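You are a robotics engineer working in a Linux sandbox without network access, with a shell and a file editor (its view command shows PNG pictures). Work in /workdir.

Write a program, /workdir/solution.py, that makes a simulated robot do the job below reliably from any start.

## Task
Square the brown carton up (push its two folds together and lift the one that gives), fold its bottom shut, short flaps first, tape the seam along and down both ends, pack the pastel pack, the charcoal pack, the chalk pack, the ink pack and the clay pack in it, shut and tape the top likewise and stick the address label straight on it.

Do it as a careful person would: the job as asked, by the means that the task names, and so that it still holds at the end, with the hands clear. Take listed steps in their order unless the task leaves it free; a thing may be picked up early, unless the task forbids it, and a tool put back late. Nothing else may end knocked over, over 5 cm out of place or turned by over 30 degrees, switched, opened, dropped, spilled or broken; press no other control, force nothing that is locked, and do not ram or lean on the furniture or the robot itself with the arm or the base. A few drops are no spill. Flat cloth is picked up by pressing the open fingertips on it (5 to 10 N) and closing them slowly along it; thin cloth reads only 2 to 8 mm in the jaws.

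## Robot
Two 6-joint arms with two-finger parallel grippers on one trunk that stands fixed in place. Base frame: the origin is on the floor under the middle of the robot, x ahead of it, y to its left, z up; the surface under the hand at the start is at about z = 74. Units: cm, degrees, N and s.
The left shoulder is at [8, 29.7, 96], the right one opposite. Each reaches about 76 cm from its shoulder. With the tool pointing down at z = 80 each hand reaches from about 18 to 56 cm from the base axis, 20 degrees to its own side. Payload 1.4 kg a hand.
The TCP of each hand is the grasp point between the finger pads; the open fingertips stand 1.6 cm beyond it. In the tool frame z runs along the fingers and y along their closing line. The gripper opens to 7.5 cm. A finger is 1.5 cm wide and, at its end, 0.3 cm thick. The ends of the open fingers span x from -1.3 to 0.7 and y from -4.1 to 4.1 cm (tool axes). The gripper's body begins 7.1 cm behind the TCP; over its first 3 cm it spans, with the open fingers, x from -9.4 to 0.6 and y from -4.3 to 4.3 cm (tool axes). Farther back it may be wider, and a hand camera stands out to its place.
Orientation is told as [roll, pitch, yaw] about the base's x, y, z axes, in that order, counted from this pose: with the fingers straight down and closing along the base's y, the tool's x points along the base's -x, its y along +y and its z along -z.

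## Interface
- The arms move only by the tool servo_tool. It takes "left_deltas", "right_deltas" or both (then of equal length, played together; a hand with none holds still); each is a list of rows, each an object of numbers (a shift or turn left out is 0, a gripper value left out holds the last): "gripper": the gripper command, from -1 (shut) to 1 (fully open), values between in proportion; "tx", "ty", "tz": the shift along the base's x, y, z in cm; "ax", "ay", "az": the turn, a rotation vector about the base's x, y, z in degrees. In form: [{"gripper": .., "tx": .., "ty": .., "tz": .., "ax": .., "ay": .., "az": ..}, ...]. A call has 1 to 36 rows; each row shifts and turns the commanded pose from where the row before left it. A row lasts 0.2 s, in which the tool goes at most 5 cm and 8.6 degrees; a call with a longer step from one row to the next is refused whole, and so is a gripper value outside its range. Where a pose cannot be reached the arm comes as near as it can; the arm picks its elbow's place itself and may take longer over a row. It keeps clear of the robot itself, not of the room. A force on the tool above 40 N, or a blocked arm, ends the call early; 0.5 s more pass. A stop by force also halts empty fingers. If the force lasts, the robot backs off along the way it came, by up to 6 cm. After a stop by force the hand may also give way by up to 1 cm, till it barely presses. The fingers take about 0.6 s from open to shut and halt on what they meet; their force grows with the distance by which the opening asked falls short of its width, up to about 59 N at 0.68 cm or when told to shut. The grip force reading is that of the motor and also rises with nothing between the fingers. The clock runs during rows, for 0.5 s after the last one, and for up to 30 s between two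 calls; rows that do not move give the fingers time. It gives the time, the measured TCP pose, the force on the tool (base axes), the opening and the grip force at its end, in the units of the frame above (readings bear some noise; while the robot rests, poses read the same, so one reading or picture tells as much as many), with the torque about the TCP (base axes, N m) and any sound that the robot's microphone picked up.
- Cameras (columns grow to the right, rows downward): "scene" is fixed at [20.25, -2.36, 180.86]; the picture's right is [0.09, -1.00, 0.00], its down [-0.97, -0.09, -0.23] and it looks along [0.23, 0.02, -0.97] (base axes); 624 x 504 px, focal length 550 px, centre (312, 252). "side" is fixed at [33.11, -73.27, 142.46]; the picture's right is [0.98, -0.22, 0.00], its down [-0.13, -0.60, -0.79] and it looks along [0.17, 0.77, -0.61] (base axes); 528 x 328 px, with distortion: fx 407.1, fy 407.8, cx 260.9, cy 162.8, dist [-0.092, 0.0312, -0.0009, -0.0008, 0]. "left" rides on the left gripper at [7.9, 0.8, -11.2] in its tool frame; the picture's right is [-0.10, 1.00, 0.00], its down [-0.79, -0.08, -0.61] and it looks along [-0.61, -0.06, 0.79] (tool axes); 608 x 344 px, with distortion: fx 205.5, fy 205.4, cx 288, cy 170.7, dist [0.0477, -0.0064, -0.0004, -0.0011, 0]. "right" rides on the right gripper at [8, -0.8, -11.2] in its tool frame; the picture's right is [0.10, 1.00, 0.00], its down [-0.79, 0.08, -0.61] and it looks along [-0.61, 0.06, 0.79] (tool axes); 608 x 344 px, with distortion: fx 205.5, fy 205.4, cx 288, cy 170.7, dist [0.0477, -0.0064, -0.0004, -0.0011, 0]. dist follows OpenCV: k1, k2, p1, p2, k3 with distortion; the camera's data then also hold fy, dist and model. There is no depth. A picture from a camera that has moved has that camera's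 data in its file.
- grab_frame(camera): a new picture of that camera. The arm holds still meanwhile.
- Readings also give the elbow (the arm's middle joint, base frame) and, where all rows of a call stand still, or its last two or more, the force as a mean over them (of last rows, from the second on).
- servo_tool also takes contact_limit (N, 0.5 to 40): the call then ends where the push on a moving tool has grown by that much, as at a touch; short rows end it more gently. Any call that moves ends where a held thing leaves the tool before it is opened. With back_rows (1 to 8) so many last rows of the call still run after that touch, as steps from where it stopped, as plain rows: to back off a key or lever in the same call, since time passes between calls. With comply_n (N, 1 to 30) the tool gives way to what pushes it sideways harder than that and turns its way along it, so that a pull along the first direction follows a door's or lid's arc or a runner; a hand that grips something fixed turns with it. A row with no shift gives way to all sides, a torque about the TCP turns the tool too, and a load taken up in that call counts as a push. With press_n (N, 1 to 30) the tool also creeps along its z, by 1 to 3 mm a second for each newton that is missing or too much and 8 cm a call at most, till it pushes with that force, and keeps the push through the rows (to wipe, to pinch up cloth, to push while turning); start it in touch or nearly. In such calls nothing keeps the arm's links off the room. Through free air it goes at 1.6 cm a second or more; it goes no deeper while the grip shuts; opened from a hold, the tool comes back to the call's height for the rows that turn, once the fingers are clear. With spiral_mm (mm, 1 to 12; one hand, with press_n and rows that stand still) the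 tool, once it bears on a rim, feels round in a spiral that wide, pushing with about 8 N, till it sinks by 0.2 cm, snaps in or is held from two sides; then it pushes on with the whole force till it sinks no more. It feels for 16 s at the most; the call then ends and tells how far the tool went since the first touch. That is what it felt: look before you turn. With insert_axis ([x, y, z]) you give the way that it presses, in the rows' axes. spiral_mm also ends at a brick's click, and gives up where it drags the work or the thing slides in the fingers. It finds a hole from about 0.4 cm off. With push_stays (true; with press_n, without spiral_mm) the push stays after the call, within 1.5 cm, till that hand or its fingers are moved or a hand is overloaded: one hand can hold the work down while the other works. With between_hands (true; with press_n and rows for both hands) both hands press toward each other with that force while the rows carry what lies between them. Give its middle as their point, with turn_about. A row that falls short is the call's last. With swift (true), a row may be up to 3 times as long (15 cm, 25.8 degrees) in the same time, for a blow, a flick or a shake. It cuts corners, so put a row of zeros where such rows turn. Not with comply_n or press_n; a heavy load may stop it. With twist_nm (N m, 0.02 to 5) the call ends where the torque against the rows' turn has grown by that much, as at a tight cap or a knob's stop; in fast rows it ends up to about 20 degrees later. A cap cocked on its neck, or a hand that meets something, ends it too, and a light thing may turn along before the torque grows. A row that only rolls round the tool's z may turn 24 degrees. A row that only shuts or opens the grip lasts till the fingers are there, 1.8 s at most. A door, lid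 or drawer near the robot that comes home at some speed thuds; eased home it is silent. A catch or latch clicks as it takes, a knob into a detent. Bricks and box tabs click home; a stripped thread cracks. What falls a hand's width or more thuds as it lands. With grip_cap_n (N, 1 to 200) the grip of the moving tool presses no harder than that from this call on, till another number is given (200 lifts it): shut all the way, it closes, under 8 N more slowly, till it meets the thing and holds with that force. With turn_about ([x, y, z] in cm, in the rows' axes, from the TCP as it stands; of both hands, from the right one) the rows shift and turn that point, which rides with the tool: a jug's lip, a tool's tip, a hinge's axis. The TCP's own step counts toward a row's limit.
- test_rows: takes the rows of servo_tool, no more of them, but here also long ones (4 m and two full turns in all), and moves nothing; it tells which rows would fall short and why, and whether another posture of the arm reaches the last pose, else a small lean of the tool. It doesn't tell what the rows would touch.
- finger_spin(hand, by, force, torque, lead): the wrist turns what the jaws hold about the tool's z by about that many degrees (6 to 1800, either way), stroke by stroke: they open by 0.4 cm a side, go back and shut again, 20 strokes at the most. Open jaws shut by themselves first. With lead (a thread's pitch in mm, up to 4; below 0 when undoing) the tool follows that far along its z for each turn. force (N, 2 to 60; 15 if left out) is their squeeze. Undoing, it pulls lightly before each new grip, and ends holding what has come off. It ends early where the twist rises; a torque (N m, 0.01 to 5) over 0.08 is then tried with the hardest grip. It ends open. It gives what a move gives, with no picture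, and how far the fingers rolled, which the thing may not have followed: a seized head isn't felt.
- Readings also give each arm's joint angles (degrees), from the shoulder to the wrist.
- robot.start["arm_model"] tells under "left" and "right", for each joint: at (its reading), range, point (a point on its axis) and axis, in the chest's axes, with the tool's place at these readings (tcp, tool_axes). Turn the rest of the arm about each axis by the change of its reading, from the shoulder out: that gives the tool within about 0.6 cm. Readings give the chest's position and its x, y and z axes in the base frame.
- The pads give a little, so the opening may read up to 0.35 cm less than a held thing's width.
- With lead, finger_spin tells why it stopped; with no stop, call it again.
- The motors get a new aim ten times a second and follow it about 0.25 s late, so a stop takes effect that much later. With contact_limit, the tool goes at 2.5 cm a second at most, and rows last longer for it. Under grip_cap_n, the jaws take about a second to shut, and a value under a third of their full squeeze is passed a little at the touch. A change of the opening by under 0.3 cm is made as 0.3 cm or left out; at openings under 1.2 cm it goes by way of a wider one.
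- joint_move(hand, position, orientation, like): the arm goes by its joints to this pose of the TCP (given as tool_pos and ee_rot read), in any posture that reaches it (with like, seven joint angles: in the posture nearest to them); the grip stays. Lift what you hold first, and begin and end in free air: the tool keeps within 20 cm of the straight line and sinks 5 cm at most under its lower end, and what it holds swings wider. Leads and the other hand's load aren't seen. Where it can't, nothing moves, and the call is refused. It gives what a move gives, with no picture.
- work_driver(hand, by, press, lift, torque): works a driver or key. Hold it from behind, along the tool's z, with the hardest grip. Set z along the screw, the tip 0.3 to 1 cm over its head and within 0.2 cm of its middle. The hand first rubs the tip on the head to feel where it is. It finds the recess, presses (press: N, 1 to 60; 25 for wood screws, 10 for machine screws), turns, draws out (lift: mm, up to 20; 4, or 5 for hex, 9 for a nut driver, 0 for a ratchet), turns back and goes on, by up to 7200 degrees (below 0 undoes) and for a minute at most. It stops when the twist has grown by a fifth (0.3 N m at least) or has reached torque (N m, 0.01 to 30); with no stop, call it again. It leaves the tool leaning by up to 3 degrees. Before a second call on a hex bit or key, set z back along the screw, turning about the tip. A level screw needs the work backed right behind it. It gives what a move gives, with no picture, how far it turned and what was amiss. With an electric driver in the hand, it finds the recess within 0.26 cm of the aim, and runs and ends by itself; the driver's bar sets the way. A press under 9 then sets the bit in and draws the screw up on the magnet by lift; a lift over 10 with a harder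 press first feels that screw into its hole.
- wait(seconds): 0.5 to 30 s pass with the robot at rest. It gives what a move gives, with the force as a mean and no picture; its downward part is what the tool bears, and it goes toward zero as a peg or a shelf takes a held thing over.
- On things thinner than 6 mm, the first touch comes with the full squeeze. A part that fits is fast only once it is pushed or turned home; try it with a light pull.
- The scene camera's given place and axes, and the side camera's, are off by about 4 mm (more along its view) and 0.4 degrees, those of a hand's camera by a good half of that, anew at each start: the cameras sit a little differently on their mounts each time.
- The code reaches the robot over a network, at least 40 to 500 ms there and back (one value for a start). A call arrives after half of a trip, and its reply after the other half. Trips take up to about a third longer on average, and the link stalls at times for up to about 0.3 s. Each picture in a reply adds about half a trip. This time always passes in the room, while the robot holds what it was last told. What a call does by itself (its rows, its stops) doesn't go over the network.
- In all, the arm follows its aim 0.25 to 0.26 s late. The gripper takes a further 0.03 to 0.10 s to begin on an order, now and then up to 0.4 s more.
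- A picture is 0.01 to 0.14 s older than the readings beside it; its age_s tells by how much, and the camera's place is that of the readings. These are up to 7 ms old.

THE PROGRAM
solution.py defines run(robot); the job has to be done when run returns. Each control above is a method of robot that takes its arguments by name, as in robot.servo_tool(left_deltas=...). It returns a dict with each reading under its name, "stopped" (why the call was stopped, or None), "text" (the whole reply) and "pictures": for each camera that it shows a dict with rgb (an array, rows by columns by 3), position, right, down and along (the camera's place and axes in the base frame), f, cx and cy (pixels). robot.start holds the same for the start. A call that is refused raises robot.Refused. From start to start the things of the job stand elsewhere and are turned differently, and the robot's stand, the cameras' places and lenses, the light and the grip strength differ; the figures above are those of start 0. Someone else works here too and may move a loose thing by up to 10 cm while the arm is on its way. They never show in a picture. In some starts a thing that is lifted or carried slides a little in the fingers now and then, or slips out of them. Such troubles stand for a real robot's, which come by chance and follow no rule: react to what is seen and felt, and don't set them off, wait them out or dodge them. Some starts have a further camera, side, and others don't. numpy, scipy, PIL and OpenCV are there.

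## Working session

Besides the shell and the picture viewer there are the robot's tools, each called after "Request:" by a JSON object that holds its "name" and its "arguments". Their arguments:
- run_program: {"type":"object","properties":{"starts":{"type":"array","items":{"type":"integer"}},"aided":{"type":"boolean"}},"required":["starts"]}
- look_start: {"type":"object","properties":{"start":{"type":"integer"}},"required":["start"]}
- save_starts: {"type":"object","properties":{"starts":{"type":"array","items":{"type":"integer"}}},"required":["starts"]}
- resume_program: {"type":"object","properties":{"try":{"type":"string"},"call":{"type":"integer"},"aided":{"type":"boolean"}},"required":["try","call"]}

Start 0 reads:
clock: 0.0
left_tool_pos: [35.73, 24.25, 95.46]
left_ee_rot: [0.3, -0.4, -0.2]
left_force: [-0.7, 0.4, -0.7]
left_moment: [0.0, 0.0, -0.01]
left_width: 7.5
left_finger_force: 0.1
left_joint angles: [9.8, 16.1, 0.0, 91.9, 71.7, 90.3, 9.5]
left_elbow: [15.22, 28.39, 121.42]
right_tool_pos: [32.33, -8.51, 95.48]
right_ee_rot: [-0.3, -0.6, 0.6]
right_force: [0.2, -0.4, -0.8]
right_moment: [-0.03, 0.0, 0.03]
right_width: 7.5
right_finger_force: 0.1
right_joint angles: [35.3, 22.6, 0.0, 83.0, 74.0, 90.6, 34.7]
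right_elbow: [15.9, -23.02, 120.4]
chest position: [-0.0, -0.01, 96.0]
chest axes: [[1.0, 0.0004, 0.0], [-0.0004, 1.0, 0.0], [0.0, 0.0, 1.0]]
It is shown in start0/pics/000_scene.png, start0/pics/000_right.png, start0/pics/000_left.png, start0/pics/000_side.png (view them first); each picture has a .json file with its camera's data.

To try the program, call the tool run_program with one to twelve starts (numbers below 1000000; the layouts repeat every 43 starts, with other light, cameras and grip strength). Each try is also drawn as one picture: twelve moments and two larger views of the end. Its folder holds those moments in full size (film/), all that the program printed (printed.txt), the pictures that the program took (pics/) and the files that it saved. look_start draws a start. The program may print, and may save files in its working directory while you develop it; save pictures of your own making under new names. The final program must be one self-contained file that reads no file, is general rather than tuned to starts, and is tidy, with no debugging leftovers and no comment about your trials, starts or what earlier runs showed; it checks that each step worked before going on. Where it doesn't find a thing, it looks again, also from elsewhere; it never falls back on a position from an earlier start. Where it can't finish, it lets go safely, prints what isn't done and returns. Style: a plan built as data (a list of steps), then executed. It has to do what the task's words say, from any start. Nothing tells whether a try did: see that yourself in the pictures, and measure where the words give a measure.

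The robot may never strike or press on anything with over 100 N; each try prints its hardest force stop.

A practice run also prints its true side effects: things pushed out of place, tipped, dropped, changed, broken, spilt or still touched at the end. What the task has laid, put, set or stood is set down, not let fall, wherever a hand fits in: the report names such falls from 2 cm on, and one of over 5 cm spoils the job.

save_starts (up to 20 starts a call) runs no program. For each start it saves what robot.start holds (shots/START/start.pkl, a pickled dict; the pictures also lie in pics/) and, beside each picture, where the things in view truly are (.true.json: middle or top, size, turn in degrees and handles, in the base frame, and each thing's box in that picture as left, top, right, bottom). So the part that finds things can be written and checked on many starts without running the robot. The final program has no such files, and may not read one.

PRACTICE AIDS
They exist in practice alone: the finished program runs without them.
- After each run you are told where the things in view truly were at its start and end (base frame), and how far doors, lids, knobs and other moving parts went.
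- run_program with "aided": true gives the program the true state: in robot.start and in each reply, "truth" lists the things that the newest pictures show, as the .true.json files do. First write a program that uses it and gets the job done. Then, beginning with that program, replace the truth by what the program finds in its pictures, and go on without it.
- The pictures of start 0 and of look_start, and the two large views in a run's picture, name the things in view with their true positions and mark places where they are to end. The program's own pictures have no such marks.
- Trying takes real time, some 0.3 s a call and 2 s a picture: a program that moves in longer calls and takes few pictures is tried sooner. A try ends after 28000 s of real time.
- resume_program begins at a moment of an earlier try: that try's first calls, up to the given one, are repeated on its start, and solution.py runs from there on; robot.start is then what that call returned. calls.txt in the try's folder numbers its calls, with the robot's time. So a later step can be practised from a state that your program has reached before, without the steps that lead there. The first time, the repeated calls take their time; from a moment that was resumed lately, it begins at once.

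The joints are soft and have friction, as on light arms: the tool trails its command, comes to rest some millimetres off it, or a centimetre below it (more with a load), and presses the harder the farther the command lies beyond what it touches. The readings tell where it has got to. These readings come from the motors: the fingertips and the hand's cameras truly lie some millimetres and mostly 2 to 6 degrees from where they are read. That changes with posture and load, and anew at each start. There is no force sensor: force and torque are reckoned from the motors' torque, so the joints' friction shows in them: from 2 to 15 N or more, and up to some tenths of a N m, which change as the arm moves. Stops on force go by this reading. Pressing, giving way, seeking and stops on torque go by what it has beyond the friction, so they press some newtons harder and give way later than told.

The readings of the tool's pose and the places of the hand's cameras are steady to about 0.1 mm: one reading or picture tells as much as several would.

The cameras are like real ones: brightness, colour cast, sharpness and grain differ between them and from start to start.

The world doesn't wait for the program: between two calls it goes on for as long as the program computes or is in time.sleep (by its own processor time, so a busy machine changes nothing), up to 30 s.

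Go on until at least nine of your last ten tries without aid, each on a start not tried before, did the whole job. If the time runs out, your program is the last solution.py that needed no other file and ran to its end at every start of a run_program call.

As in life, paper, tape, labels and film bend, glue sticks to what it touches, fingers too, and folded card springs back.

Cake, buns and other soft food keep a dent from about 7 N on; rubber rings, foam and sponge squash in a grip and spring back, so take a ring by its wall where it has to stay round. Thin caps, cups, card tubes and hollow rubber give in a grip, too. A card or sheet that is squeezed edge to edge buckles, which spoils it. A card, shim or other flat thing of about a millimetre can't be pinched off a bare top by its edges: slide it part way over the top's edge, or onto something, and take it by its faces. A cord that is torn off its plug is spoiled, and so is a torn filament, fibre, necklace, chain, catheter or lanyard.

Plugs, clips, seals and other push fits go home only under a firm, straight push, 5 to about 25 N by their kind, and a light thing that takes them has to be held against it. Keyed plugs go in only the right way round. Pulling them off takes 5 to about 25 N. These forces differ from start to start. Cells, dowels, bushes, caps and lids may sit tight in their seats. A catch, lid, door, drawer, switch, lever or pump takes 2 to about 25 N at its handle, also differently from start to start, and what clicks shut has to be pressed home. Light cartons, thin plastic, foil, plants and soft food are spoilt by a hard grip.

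```bash
cd /workdir; ls -laR . | head -60; nproc; free -g; python3 -c "import numpy, scipy, cv2, PIL; print(numpy.__version__, scipy.__version__, cv2.__version__, PIL.__version__)"; for f in start0/pics/*.json; do echo $f; cat $f; echo; done
```

```text
.:
total 16
drwxr-xr-x  4 agent agent 4096 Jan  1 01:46 .
drwxr-xr-x 22 root  root  4096 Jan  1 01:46 ..
drwxr-xr-x  2 agent agent 4096 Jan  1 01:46 pics
drwxr-xr-x  3 agent agent 4096 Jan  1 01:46 start0

./pics:
total 8
drwxr-xr-x 2 agent agent 4096 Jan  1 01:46 .
drwxr-xr-x 4 agent agent 4096 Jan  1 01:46 ..

./start0:
total 12
drwxr-xr-x 3 agent agent 4096 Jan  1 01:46 .
drwxr-xr-x 4 agent agent 4096 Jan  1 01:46 ..
drwxr-xr-x 2 agent agent 4096 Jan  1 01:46 pics

./start0/pics:
total 1336
drwxr-xr-x 2 agent agent   4096 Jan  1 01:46 .
drwxr-xr-x 3 agent agent   4096 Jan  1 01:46 ..
-rw-r--r-- 1 agent agent    277 Jan  1  1970 000_left.json
-rw-r--r-- 1 agent agent 297638 Jan  1  1970 000_left.png
-rw-r--r-- 1 agent agent    277 Jan  1  1970 000_right.json
-rw-r--r-- 1 agent agent 317910 Jan  1  1970 000_right.png
-rw-r--r-- 1 agent agent    196 Jan  1  1970 000_scene.json
-rw-r--r-- 1 agent agent 479197 Jan  1  1970 000_scene.png
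-rw-r--r-- 1 agent agent    273 Jan  1  1970 000_side.json
-rw-r--r-- 1 agent agent 242046 Jan  1  1970 000_side.png
2
               total        used        free      shared  buff/cache   available
Mem:               3           0           3           0           0           3
Swap:              0           0           0
2.3.5 1.16.1 4.12.0 12.3.0
start0/pics/000_left.json
{"position": [27.75, 25.08, 106.55], "right": [0.1005, 0.9949, 0.0058], "down": [0.7827, -0.0826, 0.6169], "along": [0.6142, -0.0575, -0.7871], "f": 205.5, "cx": 288.0, "cy": 170.7, "fy": 205.4, "dist": [0.0477, -0.0064, -0.0004, -0.0011, 0], "model": "radial", "age_s": 0.032}
start0/pics/000_right.json
{"position": [24.22, -9.41, 106.58], "right": [-0.1079, 0.9941, -0.0057], "down": [0.7795, 0.0881, 0.6202], "along": [0.6171, 0.0625, -0.7844], "f": 205.5, "cx": 288.0, "cy": 170.7, "fy": 205.4, "dist": [0.0477, -0.0064, -0.0004, -0.0011, 0], "model": "radial", "age_s": 0.023}
start0/pics/000_scene.json
{"position": [20.25, -2.36, 180.86], "right": [0.0909, -0.9959, 0.0], "down": [-0.9687, -0.0884, -0.2317], "along": [0.2308, 0.0211, -0.9728], "f": 550.0, "cx": 312.0, "cy": 252.0, "age_s": 0.023}
start0/pics/000_side.json
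{"position": [33.11, -73.27, 142.46], "right": [0.976, -0.2179, 0.0], "down": [-0.1338, -0.5993, -0.7893], "along": [0.172, 0.7703, -0.614], "f": 407.1, "cx": 260.9, "cy": 162.8, "fy": 407.8, "dist": [-0.092, 0.0312, -0.0009, -0.0008, 0], "model": "radial", "age_s": 0.037}
```

View /workdir/start0/pics/000_scene.png

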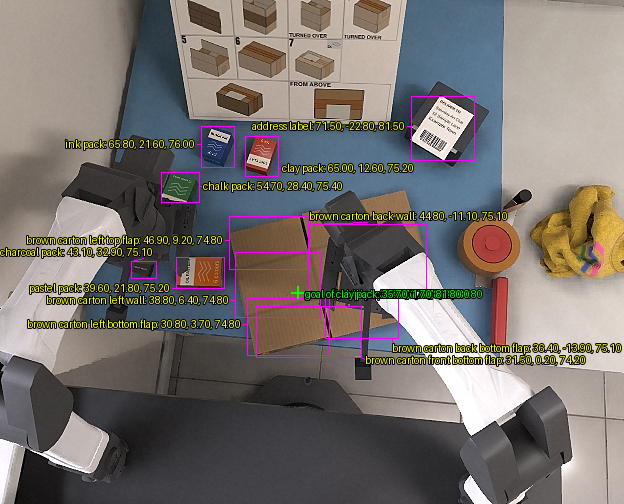

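View /workdir/start0/pics/000_side.png

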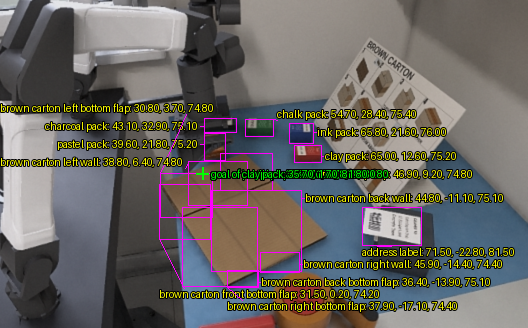

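View /workdir/start0/pics/000_left.png

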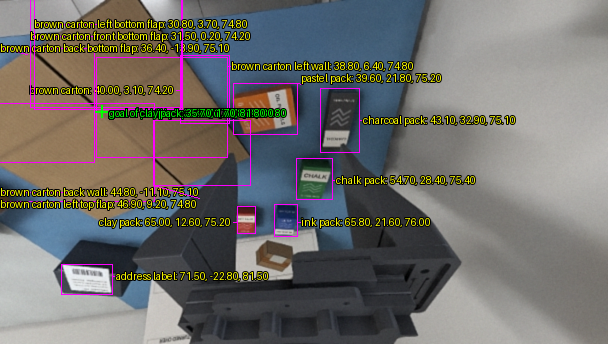

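View /workdir/start0/pics/000_right.png

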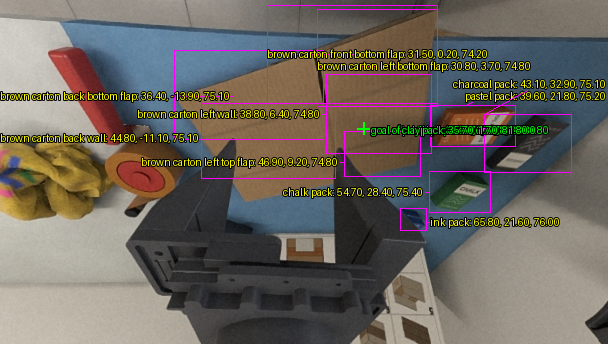

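Request:
{"name": "save_starts", "arguments": {"starts": [0,1,2,3,4,5,6,7,8,9,10,11,12,13,14,15,16,17,18,19]}}

```text
shots/0: start.pkl, pics/000_scene.true.json, pics/000_right.true.json, pics/000_left.true.json, pics/000_side.true.json
shots/1: start.pkl, pics/000_scene.true.json, pics/000_right.true.json, pics/000_left.true.json, pics/000_side.true.json
shots/2: start.pkl, pics/000_scene.true.json, pics/000_right.true.json, pics/000_left.true.json, pics/000_side.true.json
shots/3: start.pkl, pics/000_scene.true.json, pics/000_right.true.json, pics/000_left.true.json, pics/000_side.true.json
shots/4: start.pkl, pics/000_scene.true.json, pics/000_right.true.json, pics/000_left.true.json, pics/000_side.true.json
shots/5: start.pkl, pics/000_scene.true.json, pics/000_right.true.json, pics/000_left.true.json, pics/000_side.true.json
shots/6: start.pkl, pics/000_scene.true.json, pics/000_right.true.json, pics/000_left.true.json, pics/000_side.true.json
shots/7: start.pkl, pics/000_scene.true.json, pics/000_right.true.json, pics/000_left.true.json, pics/000_side.true.json
shots/8: start.pkl, pics/000_scene.true.json, pics/000_right.true.json, pics/000_left.true.json, pics/000_side.true.json
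shots/9: start.pkl, pics/000_scene.true.json, pics/000_right.true.json, pics/000_left.true.json, pics/000_side.true.json
shots/10: start.pkl, pics/000_scene.true.json, pics/000_right.true.json, pics/000_left.true.json, pics/000_side.true.json
shots/11: start.pkl, pics/000_scene.true.json, pics/000_right.true.json, pics/000_left.true.json, pics/000_side.true.json
shots/12: start.pkl, pics/000_scene.true.json, pics/000_right.true.json, pics/000_left.true.json, pics/000_side.true.json
shots/13: start.pkl, pics/000_scene.true.json, pics/000_right.true.json, pics/000_left.true.json, pics/000_side.true.json
shots/14: start.pkl, pics/000_scene.true.json, pics/000_right.true.json, pics/000_left.true.json, pics/000_side.true.json
shots/15: start.pkl, pics/000_scene.true.json, pics/000_right.true.json, pics/000_left.true.json, pics/000_side.true.json
shots/16: start.pkl, pics/000_scene.true.json, pics/000_right.true.json, pics/000_left.true.json, pics/000_side.true.json
shots/17: start.pkl, pics/000_scene.true.json, pics/000_right.true.json, pics/000_left.true.json, pics/000_side.true.json
shots/18: start.pkl, pics/000_scene.true.json, pics/000_right.true.json, pics/000_left.true.json, pics/000_side.true.json
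shots/19: start.pkl, pics/000_scene.true.json, pics/000_right.true.json, pics/000_left.true.json, pics/000_side.true.json
```

```bash
cd /workdir; ls -R shots/0; cat shots/0/pics/000_scene.true.json; echo; python3 -c "
import pickle
s=pickle.load(open('shots/0/start.pkl','rb'))
for k,v in s.items():
    if k=='pictures':
        for c,p in v.items(): print(c,{kk:(vv.shape if hasattr(vv,'shape') else vv) for kk,vv in p.items()})
    else: print(k,':',v)
"
```

```text
shots/0:
pics
start.pkl

shots/0/pics:
000_left.json
000_left.png
000_left.true.json
000_right.json
000_right.png
000_right.true.json
000_scene.json
000_scene.png
000_scene.true.json
000_side.json
000_side.png
000_side.true.json
{"time_s": 0.0, "things": [{"name": "brown carton", "centre": [40.0, 3.1, 74.2], "size": [22.0, 10.1, 0.4], "yaw": -71.0, "tilt": 0, "foot_top_z": [74.0, 74.3]}, {"name": "pastel pack", "centre": [39.6, 21.8, 75.2], "size": [5.6, 8.5, 2.4], "yaw": 4.0, "tilt": 0, "foot_top_z": [74.0, 76.4], "box": [176, 257, 224, 288]}, {"name": "brown carton inside", "top": [35.7, 1.7, 81.8], "size": [20.8, 13.8], "yaw": -71.0}, {"name": "charcoal pack", "centre": [43.1, 32.9, 75.1], "size": [4.0, 10.0, 2.2], "yaw": -98.0, "tilt": 0, "foot_top_z": [74.0, 76.2], "box": [131, 261, 156, 278]}, {"name": "chalk pack", "centre": [54.7, 28.4, 75.4], "size": [5.2, 8.2, 2.8], "yaw": 76.0, "tilt": 0, "foot_top_z": [74.0, 76.8], "box": [161, 172, 199, 202]}, {"name": "ink pack", "centre": [65.8, 21.6, 76.0], "size": [4.2, 6.2, 4.0], "yaw": -104.0, "tilt": 0, "foot_top_z": [74.0, 78.0], "box": [201, 126, 234, 167]}, {"name": "clay pack", "centre": [65.0, 12.6, 75.2], "size": [4.5, 7.0, 2.4], "yaw": 78.0, "tilt": 0, "foot_top_z": [74.0, 76.4], "box": [245, 136, 278, 176]}, {"name": "address label", "centre": [71.5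, -22.8, 81.5], "size": [7.6, 11.4, 0.0], "yaw": -119.0, "tilt": 0, "foot_top_z": [81.4, 81.6], "box": [411, 96, 474, 160]}, {"name": "brown carton back bottom flap", "centre": [36.4, -13.9, 75.1], "handles": [[34.7, -18.3, 75.1]], "moves": "turns", "axis": [0.32, -0.95, 0.0], "pivot": [40.0, -12.7, 75.1], "now": 0.0, "shut_open": [90.0, 0.0], "box": [325, 296, 398, 338]}, {"name": "brown carton front bottom flap", "centre": [31.5, 0.2, 74.2], "handles": [[27.6, 2.7, 74.2]], "moves": "turns", "axis": [-0.32, 0.95, 0.0], "pivot": [35.2, 1.5, 74.2], "now": 0.0, "shut_open": [90.0, 0.0], "box": [256, 306, 361, 357]}, {"name": "brown carton right bottom flap", "centre": [37.9, -17.1, 74.4], "handles": [[34.3, -15.8, 74.4]], "moves": "turns", "axis": [-0.32, 0.95, -0.03], "pivot": [41.5, -15.9, 74.4], "now": -0.0, "shut_open": [90.0, 0.0]}, {"name": "brown carton left bottom flap", "centre": [30.8, 3.7, 74.8], "handles": [[28.7, 0.5, 74.9]], "moves": "turns", "axis": [0.32, -0.95, 0.03], "pivot": [34.4, 4.9, 74.8], "now": 0.0, "shut_open": [90.0, 0.0], "box": [247, 298, 329, 355]}, {"name": "brown carton back wall", "centre": [44.8, -11.1, 75.1], "moves": "turns", "axis": [-0.95, -0.32, 0.0], "pivot": [48.4, -21.5, 74.9], "now": 178.0, "shut_open": [90.0, 0.0], "box": [309, 224, 426, 296]}, {"name": "brown carton right wall", "centre": [45.9, -14.4, 74.4], "moves": "turns", "axis": [-0.95, -0.32, 0.0], "pivot": [43.5, -7.3, 74.3], "now": 2.0, "shut_open": [90.0, 0.0]}, {"name": "brown carton left wall", "centre": [38.8, 6.4, 74.8], "moves": "turns", "axis": [-0.95, -0.32, 0.0], "pivot": [41.2, -0.7, 74.9], "now": 2.0, "shut_open": [90.0, 0.0], "box": [235, 252, 320, 317]}, {"name": "brown carton left top flap", "centre": [46.9, 9.2, 74.8], "handles": [[49.7, 10.2, 74.8]], "moves":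 "turns", "axis": [-0.32, 0.95, -0.03], "pivot": [43.2, 8.0, 74.8], "now": 0.0, "shut_open": [90.0, 0.0], "box": [229, 216, 308, 269]}]}
stopped : None
text : clock: 0.0
left_tool_pos: [35.73, 24.25, 95.46]
left_ee_rot: [0.3, -0.4, -0.2]
left_force: [-0.7, 0.4, -0.7]
left_moment: [0.0, 0.0, -0.01]
left_width: 7.5
left_finger_force: 0.1
left_joint angles: [9.8, 16.1, 0.0, 91.9, 71.7, 90.3, 9.5]
left_elbow: [15.22, 28.39, 121.42]
right_tool_pos: [32.33, -8.51, 95.48]
right_ee_rot: [-0.3, -0.6, 0.6]
right_force: [0.2, -0.4, -0.8]
right_moment: [-0.03, 0.0, 0.03]
right_width: 7.5
right_finger_force: 0.1
right_joint angles: [35.3, 22.6, 0.0, 83.0, 74.0, 90.6, 34.7]
right_elbow: [15.9, -23.02, 120.4]
chest position: [-0.0, -0.01, 96.0]
chest axes: [[1.0, 0.0004, 0.0], [-0.0004, 1.0, 0.0], [0.0, 0.0, 1.0]]
clock : 0.0
left_tool_pos : [35.73, 24.25, 95.46]
left_ee_rot : [0.3, -0.4, -0.2]
left_force : [-0.7, 0.4, -0.7]
left_moment : [0.0, 0.0, -0.01]
left_width : 7.5
left_finger_force : 0.1
left_joint angles : [9.8, 16.1, 0.0, 91.9, 71.7, 90.3, 9.5]
left_elbow : [15.22, 28.39, 121.42]
right_tool_pos : [32.33, -8.51, 95.48]
right_ee_rot : [-0.3, -0.6, 0.6]
right_force : [0.2, -0.4, -0.8]
right_moment : [-0.03, 0.0, 0.03]
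right_width : 7.5
right_finger_force : 0.1
right_joint angles : [35.3, 22.6, 0.0, 83.0, 74.0, 90.6, 34.7]
right_elbow : [15.9, -23.02, 120.4]
chest position : [-0.0, -0.01, 96.0]
chest axes : [[1.0, 0.0004, 0.0], [-0.0004, 1.0, 0.0], [0.0, 0.0, 1.0]]
scene {'position': (3,), 'right': (3,), 'down': (3,), 'along': (3,), 'f': 550.0, 'cx': 312.0, 'cy': 252.0, 'age_s': 0.023, 'rgb': (504, 624, 3)}
right {'position': (3,), 'right': (3,), 'down': (3,), 'along': (3,), 'f': 205.5, 'cx': 288.0, 'cy': 170.7, 'fy': 205.4, 'dist': (5,), 'model': 'radial', 'age_s': 0.023, 'rgb': (344, 608, 3)}
left {'position': (3,), 'right': (3,), 'down': (3,), 'along': (3,), 'f': 205.5, 'cx': 288.0, 'cy': 170.7, 'fy': 205.4, 'dist': (5,), 'model': 'radial', 'age_s': 0.032, 'rgb': (344, 608, 3)}
side {'position': (3,), 'right': (3,), 'down': (3,), 'along': (3,), 'f': 407.1, 'cx': 260.9, 'cy': 162.8, 'fy': 407.8, 'dist': (5,), 'model': 'radial', 'age_s': 0.037, 'rgb': (328, 528, 3)}
arm_model : {'left': {'at': [9.75, 16.09, 0.0, 91.89, 71.68, 90.34, 9.55], 'range': [[-148.0, 173.0], [-88.0, 118.0], [0.0, 0.0], [2.0, 175.0], [-88.0, 88.0], [2.0, 178.0], [-118.0, 118.0]], 'point': [[6.0, 30.0, -4.09], [7.97, 29.66, 0.0], [7.97, 29.66, 0.0], [15.18, 28.42, 25.37], [39.97, 24.16, 23.51], [43.91, 23.49, 16.13], [40.04, 24.17, 12.58]], 'axis': [[0.0, 0.0, -1.0], [0.1694, 0.9856, 0.0], [0.0, 0.0, 0.0], [0.1694, 0.9856, 0.0], [0.1694, 0.9856, 0.0], [0.9855, -0.1694, 0.0059], [-0.0068, -0.0048, 1.0]], 'slides': [False, False, False, False, False, False, False], 'tcp': [35.73, 24.25, -0.55], 'tool_axes': [[-1.0, 0.0035, -0.0068], [0.0035, 1.0, 0.0049], [0.0068, 0.0048, -1.0]]}, 'right': {'at': [35.26, 22.61, 0.0, 82.99, 74.04, 90.58, 34.68], 'range': [[-148.0, 173.0], [-88.0, 118.0], [0.0, 0.0], [2.0, 175.0], [-88.0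, 88.0], [2.0, 178.0], [-118.0, 118.0]], 'point': [[6.0, -30.0, -4.09], [7.63, -28.84, 0.0], [7.63, -28.84, 0.0], [15.92, -22.98, 24.37], [36.51, -8.43, 23.56], [39.77, -6.13, 16.18], [36.58, -8.42, 12.63]], 'axis': [[0.0, 0.0, 1.0], [-0.5772, 0.8166, 0.0], [0.0, 0.0, 0.0], [-0.5772, 0.8166, 0.0], [-0.5772, 0.8166, 0.0], [-0.8166, -0.5772, -0.0062], [0.0109, -0.0047, -0.9999]], 'slides': [False, False, False, False, False, False, False], 'tcp': [32.33, -8.53, -0.52], 'tool_axes': [[-0.9999, -0.0101, -0.0108], [-0.0101, 0.9999, -0.0048], [0.0109, -0.0047, -0.9999]]}}
```

```bash
cd /workdir; mkdir -p v; python3 -c "
import cv2,numpy as np
ims=[cv2.imread(f'shots/{i}/pics/000_scene.png') for i in range(20)]
print([i.shape for i in ims])
for k in range(0,20,6):
    g=[cv2.resize(i,(624,504)) for i in ims[k:k+6]]
    while len(g)<6: g.append(np.zeros_like(g[0]))
    cv2.imwrite(f'v/m{k}.png',np.vstack([np.hstack(g[:3]),np.hstack(g[3:])]))
"
```

```text
[(504, 624, 3), (504, 624, 3), (504, 624, 3), (504, 624, 3), (504, 624, 3), (504, 624, 3), (504, 624, 3), (504, 624, 3), (504, 624, 3), (504, 624, 3), (504, 624, 3), (504, 624, 3), (504, 624, 3), (504, 624, 3), (504, 624, 3), (504, 624, 3), (504, 624, 3), (504, 624, 3), (504, 624, 3), (504, 624, 3)]
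```

View /workdir/v/m0.png

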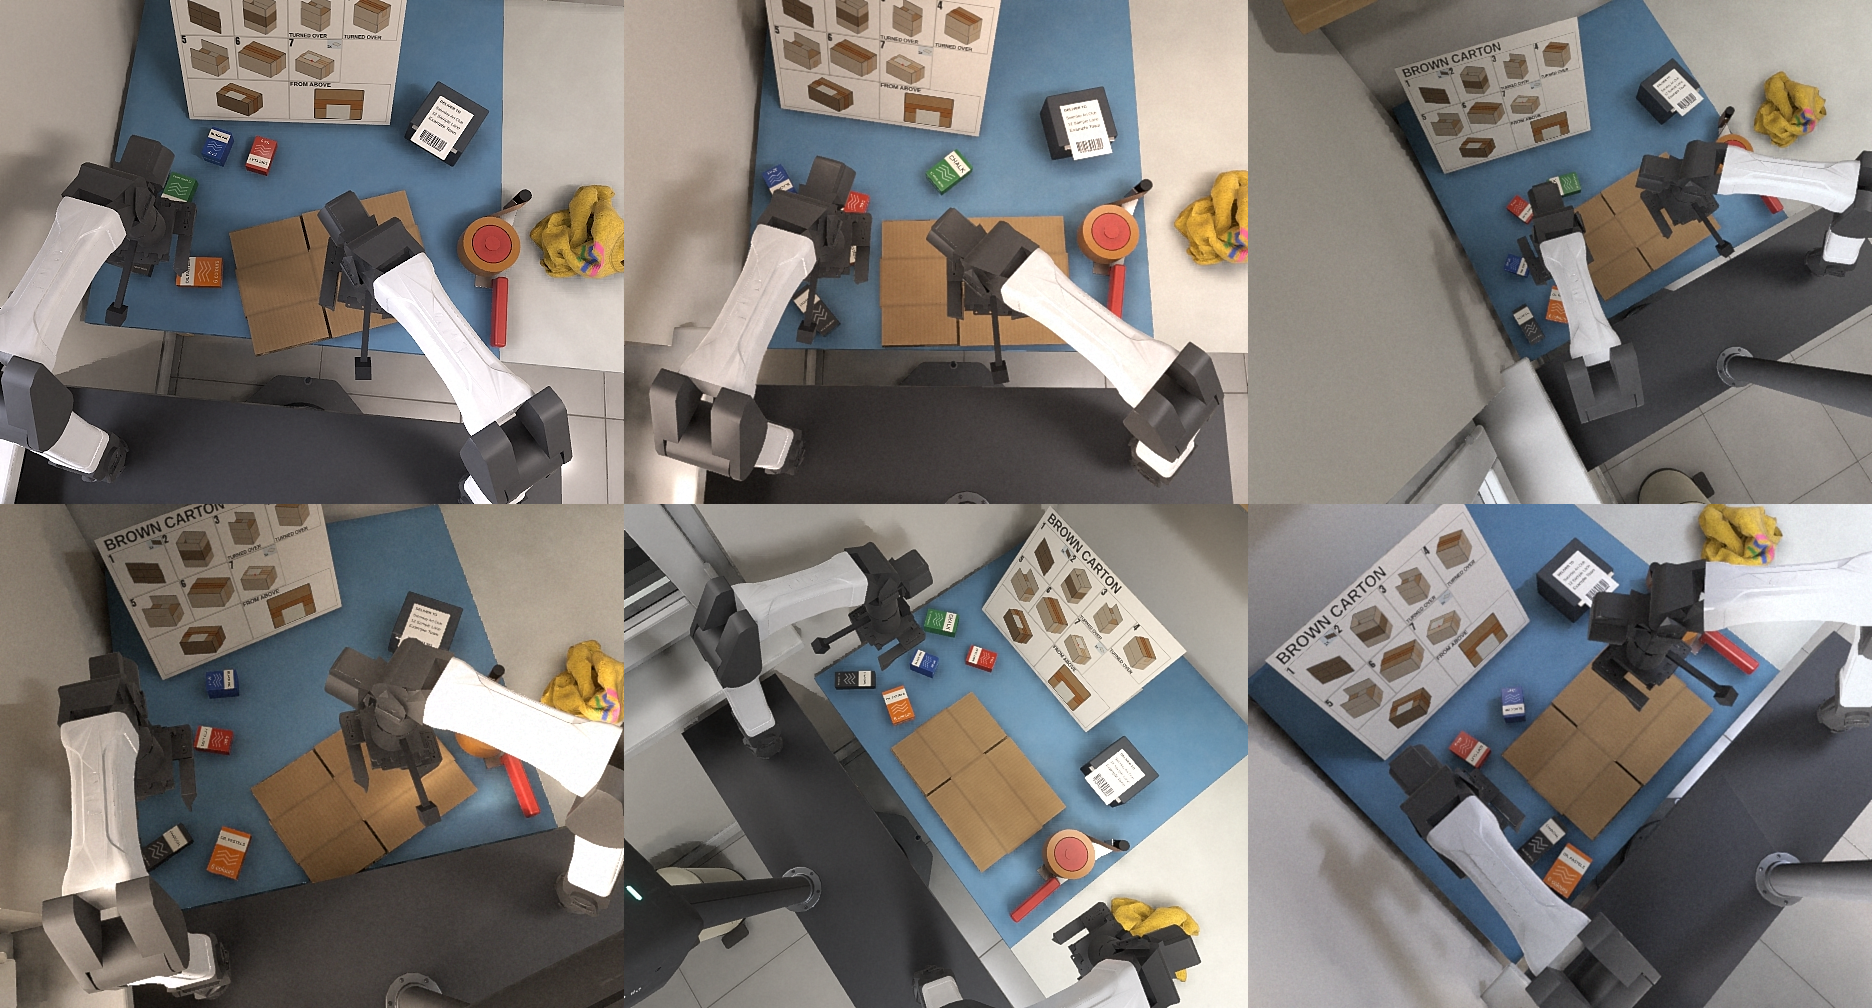

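View /workdir/v/m6.png

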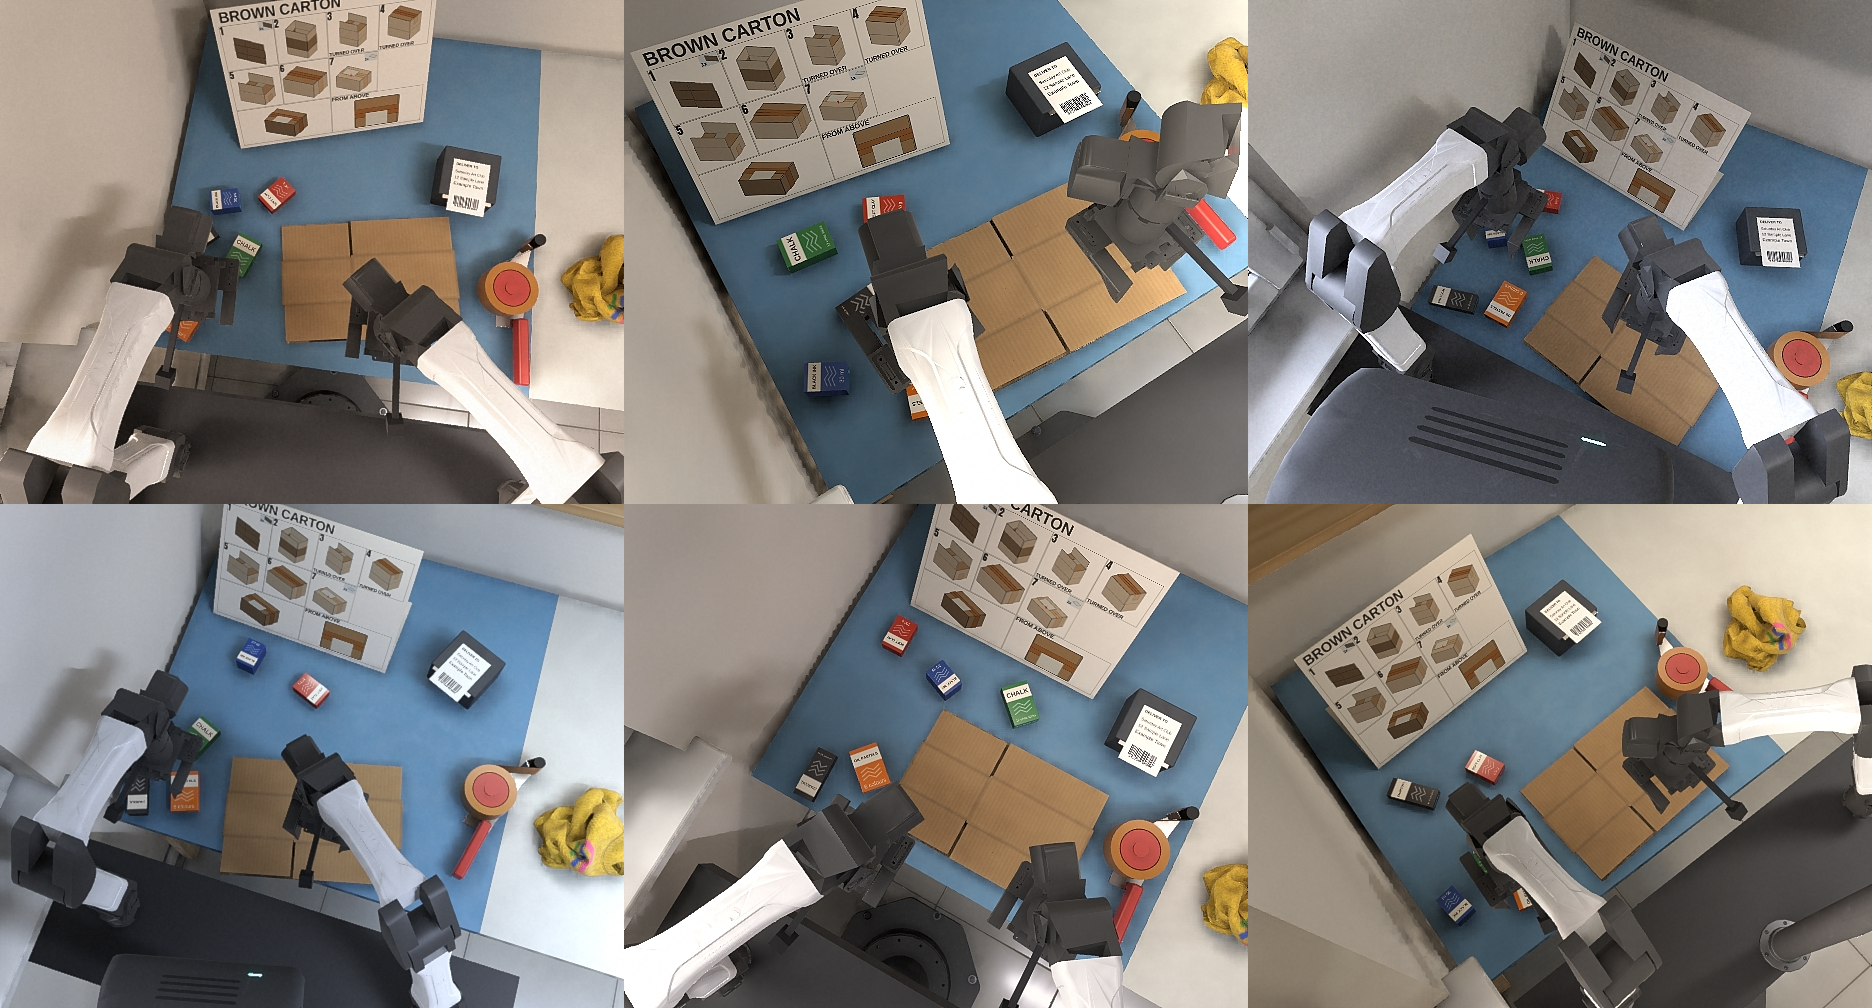

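View /workdir/v/m12.png

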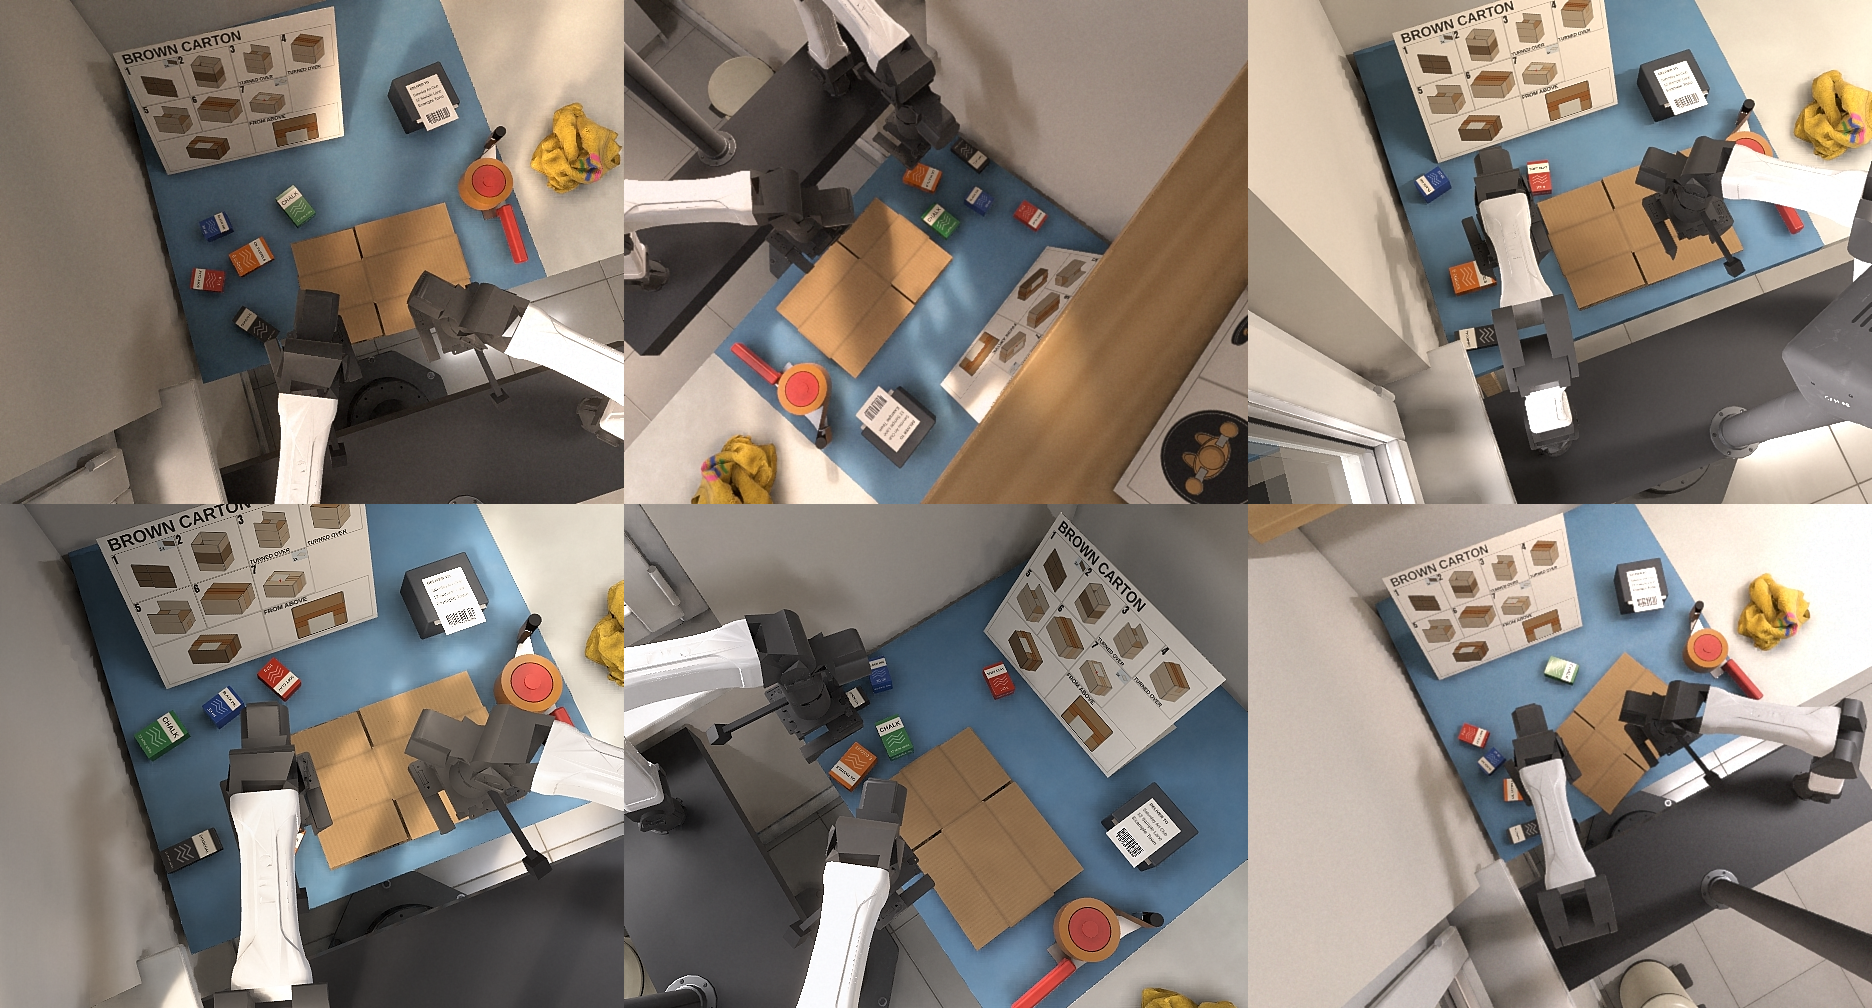

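```bash
cd /workdir; python3 -c "
import cv2,numpy as np
a=cv2.imread('shots/7/pics/000_scene.png')[0:235,0:335]
cv2.imwrite('v/a.png',cv2.resize(a,None,fx=4,fy=4,interpolation=cv2.INTER_CUBIC))
"
python3 - <<'E'
import json,glob,pickle
import numpy as np
for i in range(20):
    s=pickle.load(open(f'/workdir/shots/{i}/start.pkl','rb'))
    th={}
    for f in glob.glob(f'/workdir/shots/{i}/pics/*.true.json'):
        for t in json.load(open(f))['things']: th[t['name']]=t
    c=th['brown carton']
    print(i,list(s['pictures']),s['chest position'],'carton',c['centre'],c['size'],c['yaw'],'inside',th['brown carton inside']['top'],th['brown carton inside']['size'],'label',th.get('address label',{}).get('centre'),th.get('address label',{}).get('yaw'))
    print('    ',[(k.split()[0],th[k]['centre'][:2],th[k]['yaw']) for k in th if 'pack' in k])
    print('    ',s['left_tool_pos'],s['right_tool_pos'],np.round(s['pictures']['scene']['position']),s['pictures']['scene']['f'],set(th)-{'brown carton','brown carton inside','address label'}-{k for k in th if 'pack' in k or 'flap' in k or 'wall' in k})
E
```

```text
0 ['scene', 'right', 'left', 'side'] [-0.0, -0.01, 96.0] carton [40.0, 3.1, 74.2] [22.0, 10.1, 0.4] -71.0 inside [35.7, 1.7, 81.8] [20.8, 13.8] label [71.5, -22.8, 81.5] -119.0
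     [('pastel', [39.6, 21.8], 4.0), ('charcoal', [43.1, 32.9], -98.0), ('chalk', [54.7, 28.4], 76.0), ('ink', [65.8, 21.6], -104.0), ('clay', [65.0, 12.6], 78.0)]
     [35.73, 24.25, 95.46] [32.33, -8.51, 95.48] [ 20.  -2. 181.] 550.0 set()
1 ['scene', 'right', 'left', 'side'] [-0.01, -0.01, 95.99] carton [36.3, 5.3, 74.2] [22.0, 10.1, 0.4] -88.0 inside [31.8, 5.2, 81.8] [20.8, 13.8] label [65.6, -23.7, 81.5] -78.0
     [('pastel', [41.8, 23.8], -161.0), ('charcoal', [30.2, 28.5], -49.0), ('chalk', [58.7, 2.9], -140.0), ('ink', [55.4, 37.0], 120.0), ('clay', [51.9, 22.9], -14.0)]
     [33.02, 21.99, 95.45] [27.16, -2.33, 95.51] [ 18.   5. 183.] 557.2 set()
2 ['scene', 'right', 'left', 'side'] [-0.01, -0.02, 96.01] carton [35.4, 7.2, 74.2] [22.0, 10.1, 0.4] -86.0 inside [30.9, 7.0, 81.8] [20.8, 13.8] label [60.7, -26.3, 81.5] -79.0
     [('pastel', [27.0, 27.7], -130.0), ('charcoal', [26.5, 37.1], -88.0), ('chalk', [54.3, 11.7], -12.0), ('ink', [40.9, 32.5], 134.0), ('clay', [53.9, 24.5], 114.0)]
     [31.21, 24.4, 95.39] [27.04, -1.67, 95.55] [ 21.  30. 183.] 422.1 set()
3 ['scene', 'right', 'left', 'side'] [0.0, 0.01, 96.0] carton [30.1, 4.7, 74.2] [22.0, 10.1, 0.4] -68.0 inside [26.0, 3.1, 81.8] [20.8, 13.8] label [60.8, -21.1, 81.5] -123.0
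     [('pastel', [26.0, 25.1], -119.0), ('charcoal', [29.6, 36.9], -156.0), ('chalk', [45.2, 37.4], -96.0), ('ink', [60.6, 21.0], 173.0), ('clay', [48.9, 24.6], -21.0)]
     [29.63, 31.19, 99.88] [26.88, -2.62, 99.15] [  6.  14. 178.] 546.1 set()
4 ['scene', 'right', 'left', 'side'] [-0.01, 0.01, 95.99] carton [40.5, 5.5, 74.2] [22.0, 10.1, 0.4] -90.0 inside [36.0, 5.5, 81.8] [20.8, 13.8] label [64.5, -21.0, 81.5] -90.0
     [('pastel', [35.9, 23.8], -16.0), ('charcoal', [31.1, 35.8], -125.0), ('chalk', [58.0, 35.6], -139.0), ('ink', [47.5, 28.8], 31.0), ('clay', [60.2, 21.6], 34.0)]
     [35.42, 29.76, 95.43] [29.88, -39.69, 95.12] [ 20. -12. 183.] 458.1 {'yellow t-shirt', 'red tape gun'}
5 ['scene', 'right', 'left', 'side'] [-0.01, -0.0, 96.01] carton [35.5, 5.5, 74.2] [22.0, 10.1, 0.4] -90.0 inside [31.0, 5.5, 81.8] [20.8, 13.8] label [59.5, -21.0, 81.5] -90.0
     [('pastel', [22.7, 23.6], -171.0), ('charcoal', [30.0, 22.8], 177.0), ('chalk', [53.2, 28.9], 109.0), ('ink', [53.1, 7.2], 50.0), ('clay', [53.0, 19.8], 100.0)]
     [33.1, 28.85, 95.47] [32.68, -7.75, 95.52] [ 23.  25. 176.] 513.6 set()
6 ['scene', 'right', 'left', 'side'] [0.0, -0.01, 96.0] carton [41.6, 5.3, 74.2] [22.0, 10.1, 0.4] -80.0 inside [37.2, 4.5, 81.8] [20.8, 13.8] label [63.5, -19.7, 81.5] -94.0
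     [('pastel', [29.8, 34.6], -113.0), ('charcoal', [45.8, 36.0], -137.0), ('chalk', [44.2, 25.3], -110.0), ('ink', [55.3, 30.8], 15.0), ('clay', [58.5, 20.0], 50.0)]
     [28.92, 26.77, 95.31] [26.99, -3.45, 95.46] [ 25.   8. 175.] 477.5 set()
7 ['scene', 'right', 'left', 'side'] [-0.01, -0.0, 95.99] carton [39.1, 5.5, 74.2] [22.0, 10.1, 0.4] -94.0 inside [34.7, 5.8, 81.8] [20.8, 13.8] label [63.0, -21.6, 81.5] -92.0
     [('pastel', [32.9, 24.0], 72.0), ('charcoal', [49.1, 24.5], -175.0), ('chalk', [62.3, 28.7], -6.0), ('ink', [41.4, 35.8], -29.0), ('clay', [61.5, 14.7], -25.0)]
     [31.54, 23.73, 95.69] [26.92, -3.72, 97.93] [ 16.  33. 173.] 654.9 set()
8 ['scene', 'right', 'left', 'side'] [-0.01, 0.02, 96.01] carton [33.0, 4.7, 74.2] [22.0, 10.1, 0.4] -102.0 inside [28.6, 5.7, 81.8] [20.8, 13.8] label [64.5, -21.6, 81.5] -66.0
     [('pastel', [28.2, 24.6], 89.0), ('charcoal', [24.1, 35.3], 13.0), ('chalk', [41.5, 24.2], 131.0), ('ink', [42.1, 35.1], 126.0), ('clay', [54.6, 28.8], 15.0)]
     [30.16, 25.53, 100.43] [27.07, -4.13, 97.99] [  1.  -3. 180.] 516.4 set()
9 ['scene', 'right', 'left', 'side'] [0.01, 0.01, 96.01] carton [33.3, 9.1, 74.2] [22.0, 10.1, 0.4] -77.0 inside [29.0, 8.1, 81.8] [20.8, 13.8] label [73.6, -19.0, 81.5] -115.0
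     [('pastel', [32.4, 29.3], -70.0), ('charcoal', [29.6, 38.7], 110.0), ('chalk', [44.5, 30.6], -113.0), ('ink', [66.1, 26.0], 81.0), ('clay', [62.5, 10.9], 157.0)]
     [27.34, 28.61, 98.35] [27.11, -1.23, 95.56] [  5.  -7. 217.] 692.4 set()Traceback (most recent call last):
  File "<stdin>", line 8, in <module>
KeyError: 'brown carton'
```

View /workdir/v/a.png

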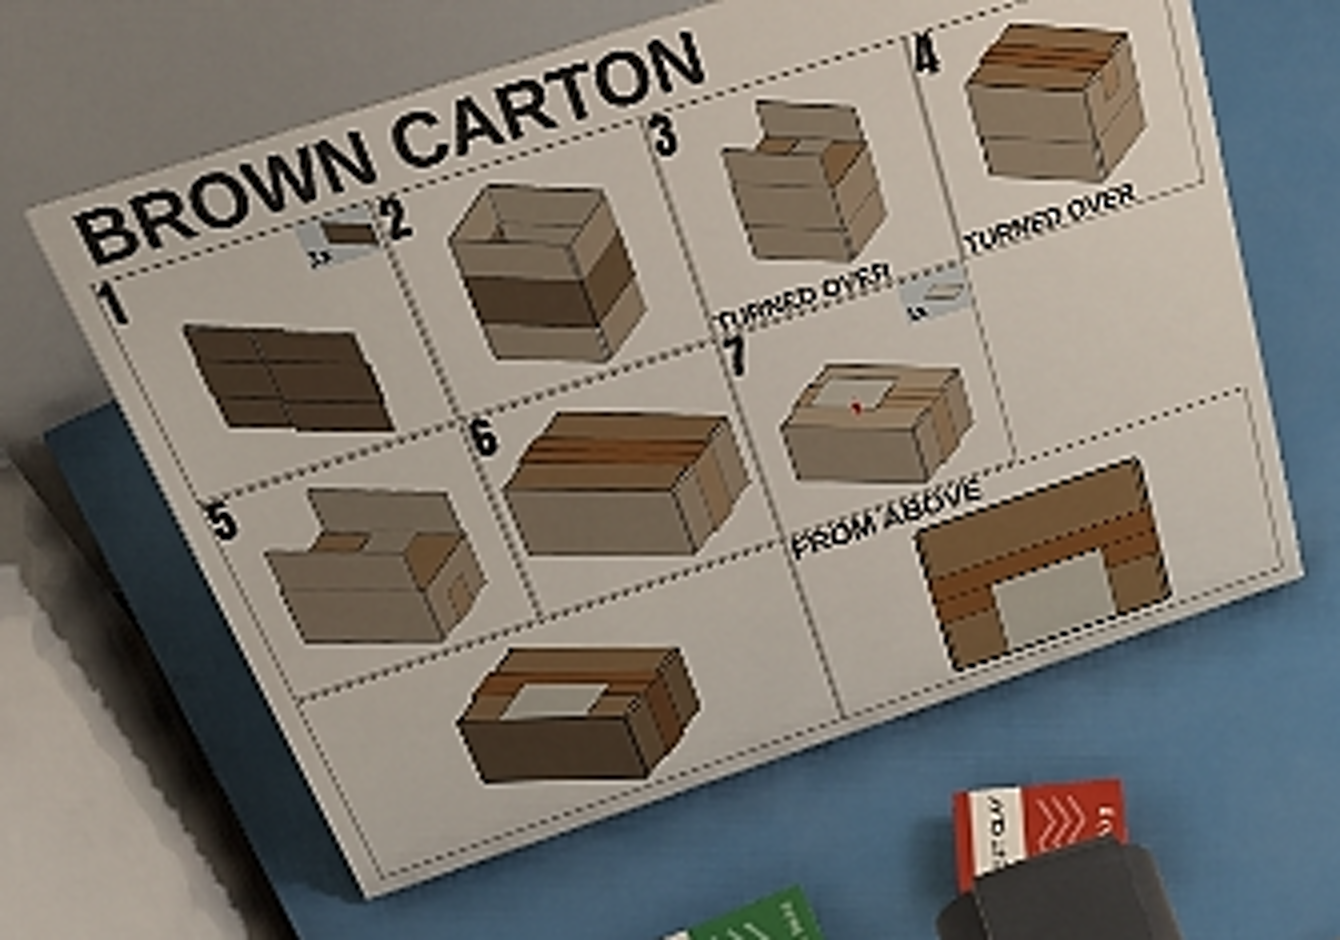

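Request:
{"name": "save_starts", "arguments": {"starts": [20,21,22,23,24,25,26,27,28,29,30,31,32,33,34,35,36,37,38,39]}}

```text
shots/20: start.pkl, pics/000_scene.true.json, pics/000_right.true.json, pics/000_left.true.json, pics/000_side.true.json
shots/21: start.pkl, pics/000_scene.true.json, pics/000_right.true.json, pics/000_left.true.json, pics/000_side.true.json
shots/22: start.pkl, pics/000_scene.true.json, pics/000_right.true.json, pics/000_left.true.json, pics/000_side.true.json
shots/23: start.pkl, pics/000_scene.true.json, pics/000_right.true.json, pics/000_left.true.json, pics/000_side.true.json
shots/24: start.pkl, pics/000_scene.true.json, pics/000_right.true.json, pics/000_left.true.json, pics/000_side.true.json
shots/25: start.pkl, pics/000_scene.true.json, pics/000_right.true.json, pics/000_left.true.json, pics/000_side.true.json
shots/26: start.pkl, pics/000_scene.true.json, pics/000_right.true.json, pics/000_left.true.json, pics/000_side.true.json
shots/27: start.pkl, pics/000_scene.true.json, pics/000_right.true.json, pics/000_left.true.json, pics/000_side.true.json
shots/28: start.pkl, pics/000_scene.true.json, pics/000_right.true.json, pics/000_left.true.json, pics/000_side.true.json
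shots/29: start.pkl, pics/000_scene.true.json, pics/000_right.true.json, pics/000_left.true.json, pics/000_side.true.json
shots/30: start.pkl, pics/000_scene.true.json, pics/000_right.true.json, pics/000_left.true.json, pics/000_side.true.json
shots/31: start.pkl, pics/000_scene.true.json, pics/000_right.true.json, pics/000_left.true.json, pics/000_side.true.json
shots/32: start.pkl, pics/000_scene.true.json, pics/000_right.true.json, pics/000_left.true.json, pics/000_side.true.json
shots/33: start.pkl, pics/000_scene.true.json, pics/000_right.true.json, pics/000_left.true.json, pics/000_side.true.json
shots/34: start.pkl, pics/000_scene.true.json, pics/000_right.true.json, pics/000_left.true.json, pics/000_side.true.json
shots/35: start.pkl, pics/000_scene.true.json, pics/000_right.true.json, pics/000_left.true.json, pics/000_side.true.json
shots/36: start.pkl, pics/000_scene.true.json, pics/000_right.true.json, pics/000_left.true.json, pics/000_side.true.json
shots/37: start.pkl, pics/000_scene.true.json, pics/000_right.true.json, pics/000_left.true.json, pics/000_side.true.json
shots/38: start.pkl, pics/000_scene.true.json, pics/000_right.true.json, pics/000_left.true.json, pics/000_side.true.json
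shots/39: start.pkl, pics/000_scene.true.json, pics/000_right.true.json, pics/000_left.true.json, pics/000_side.true.json
```

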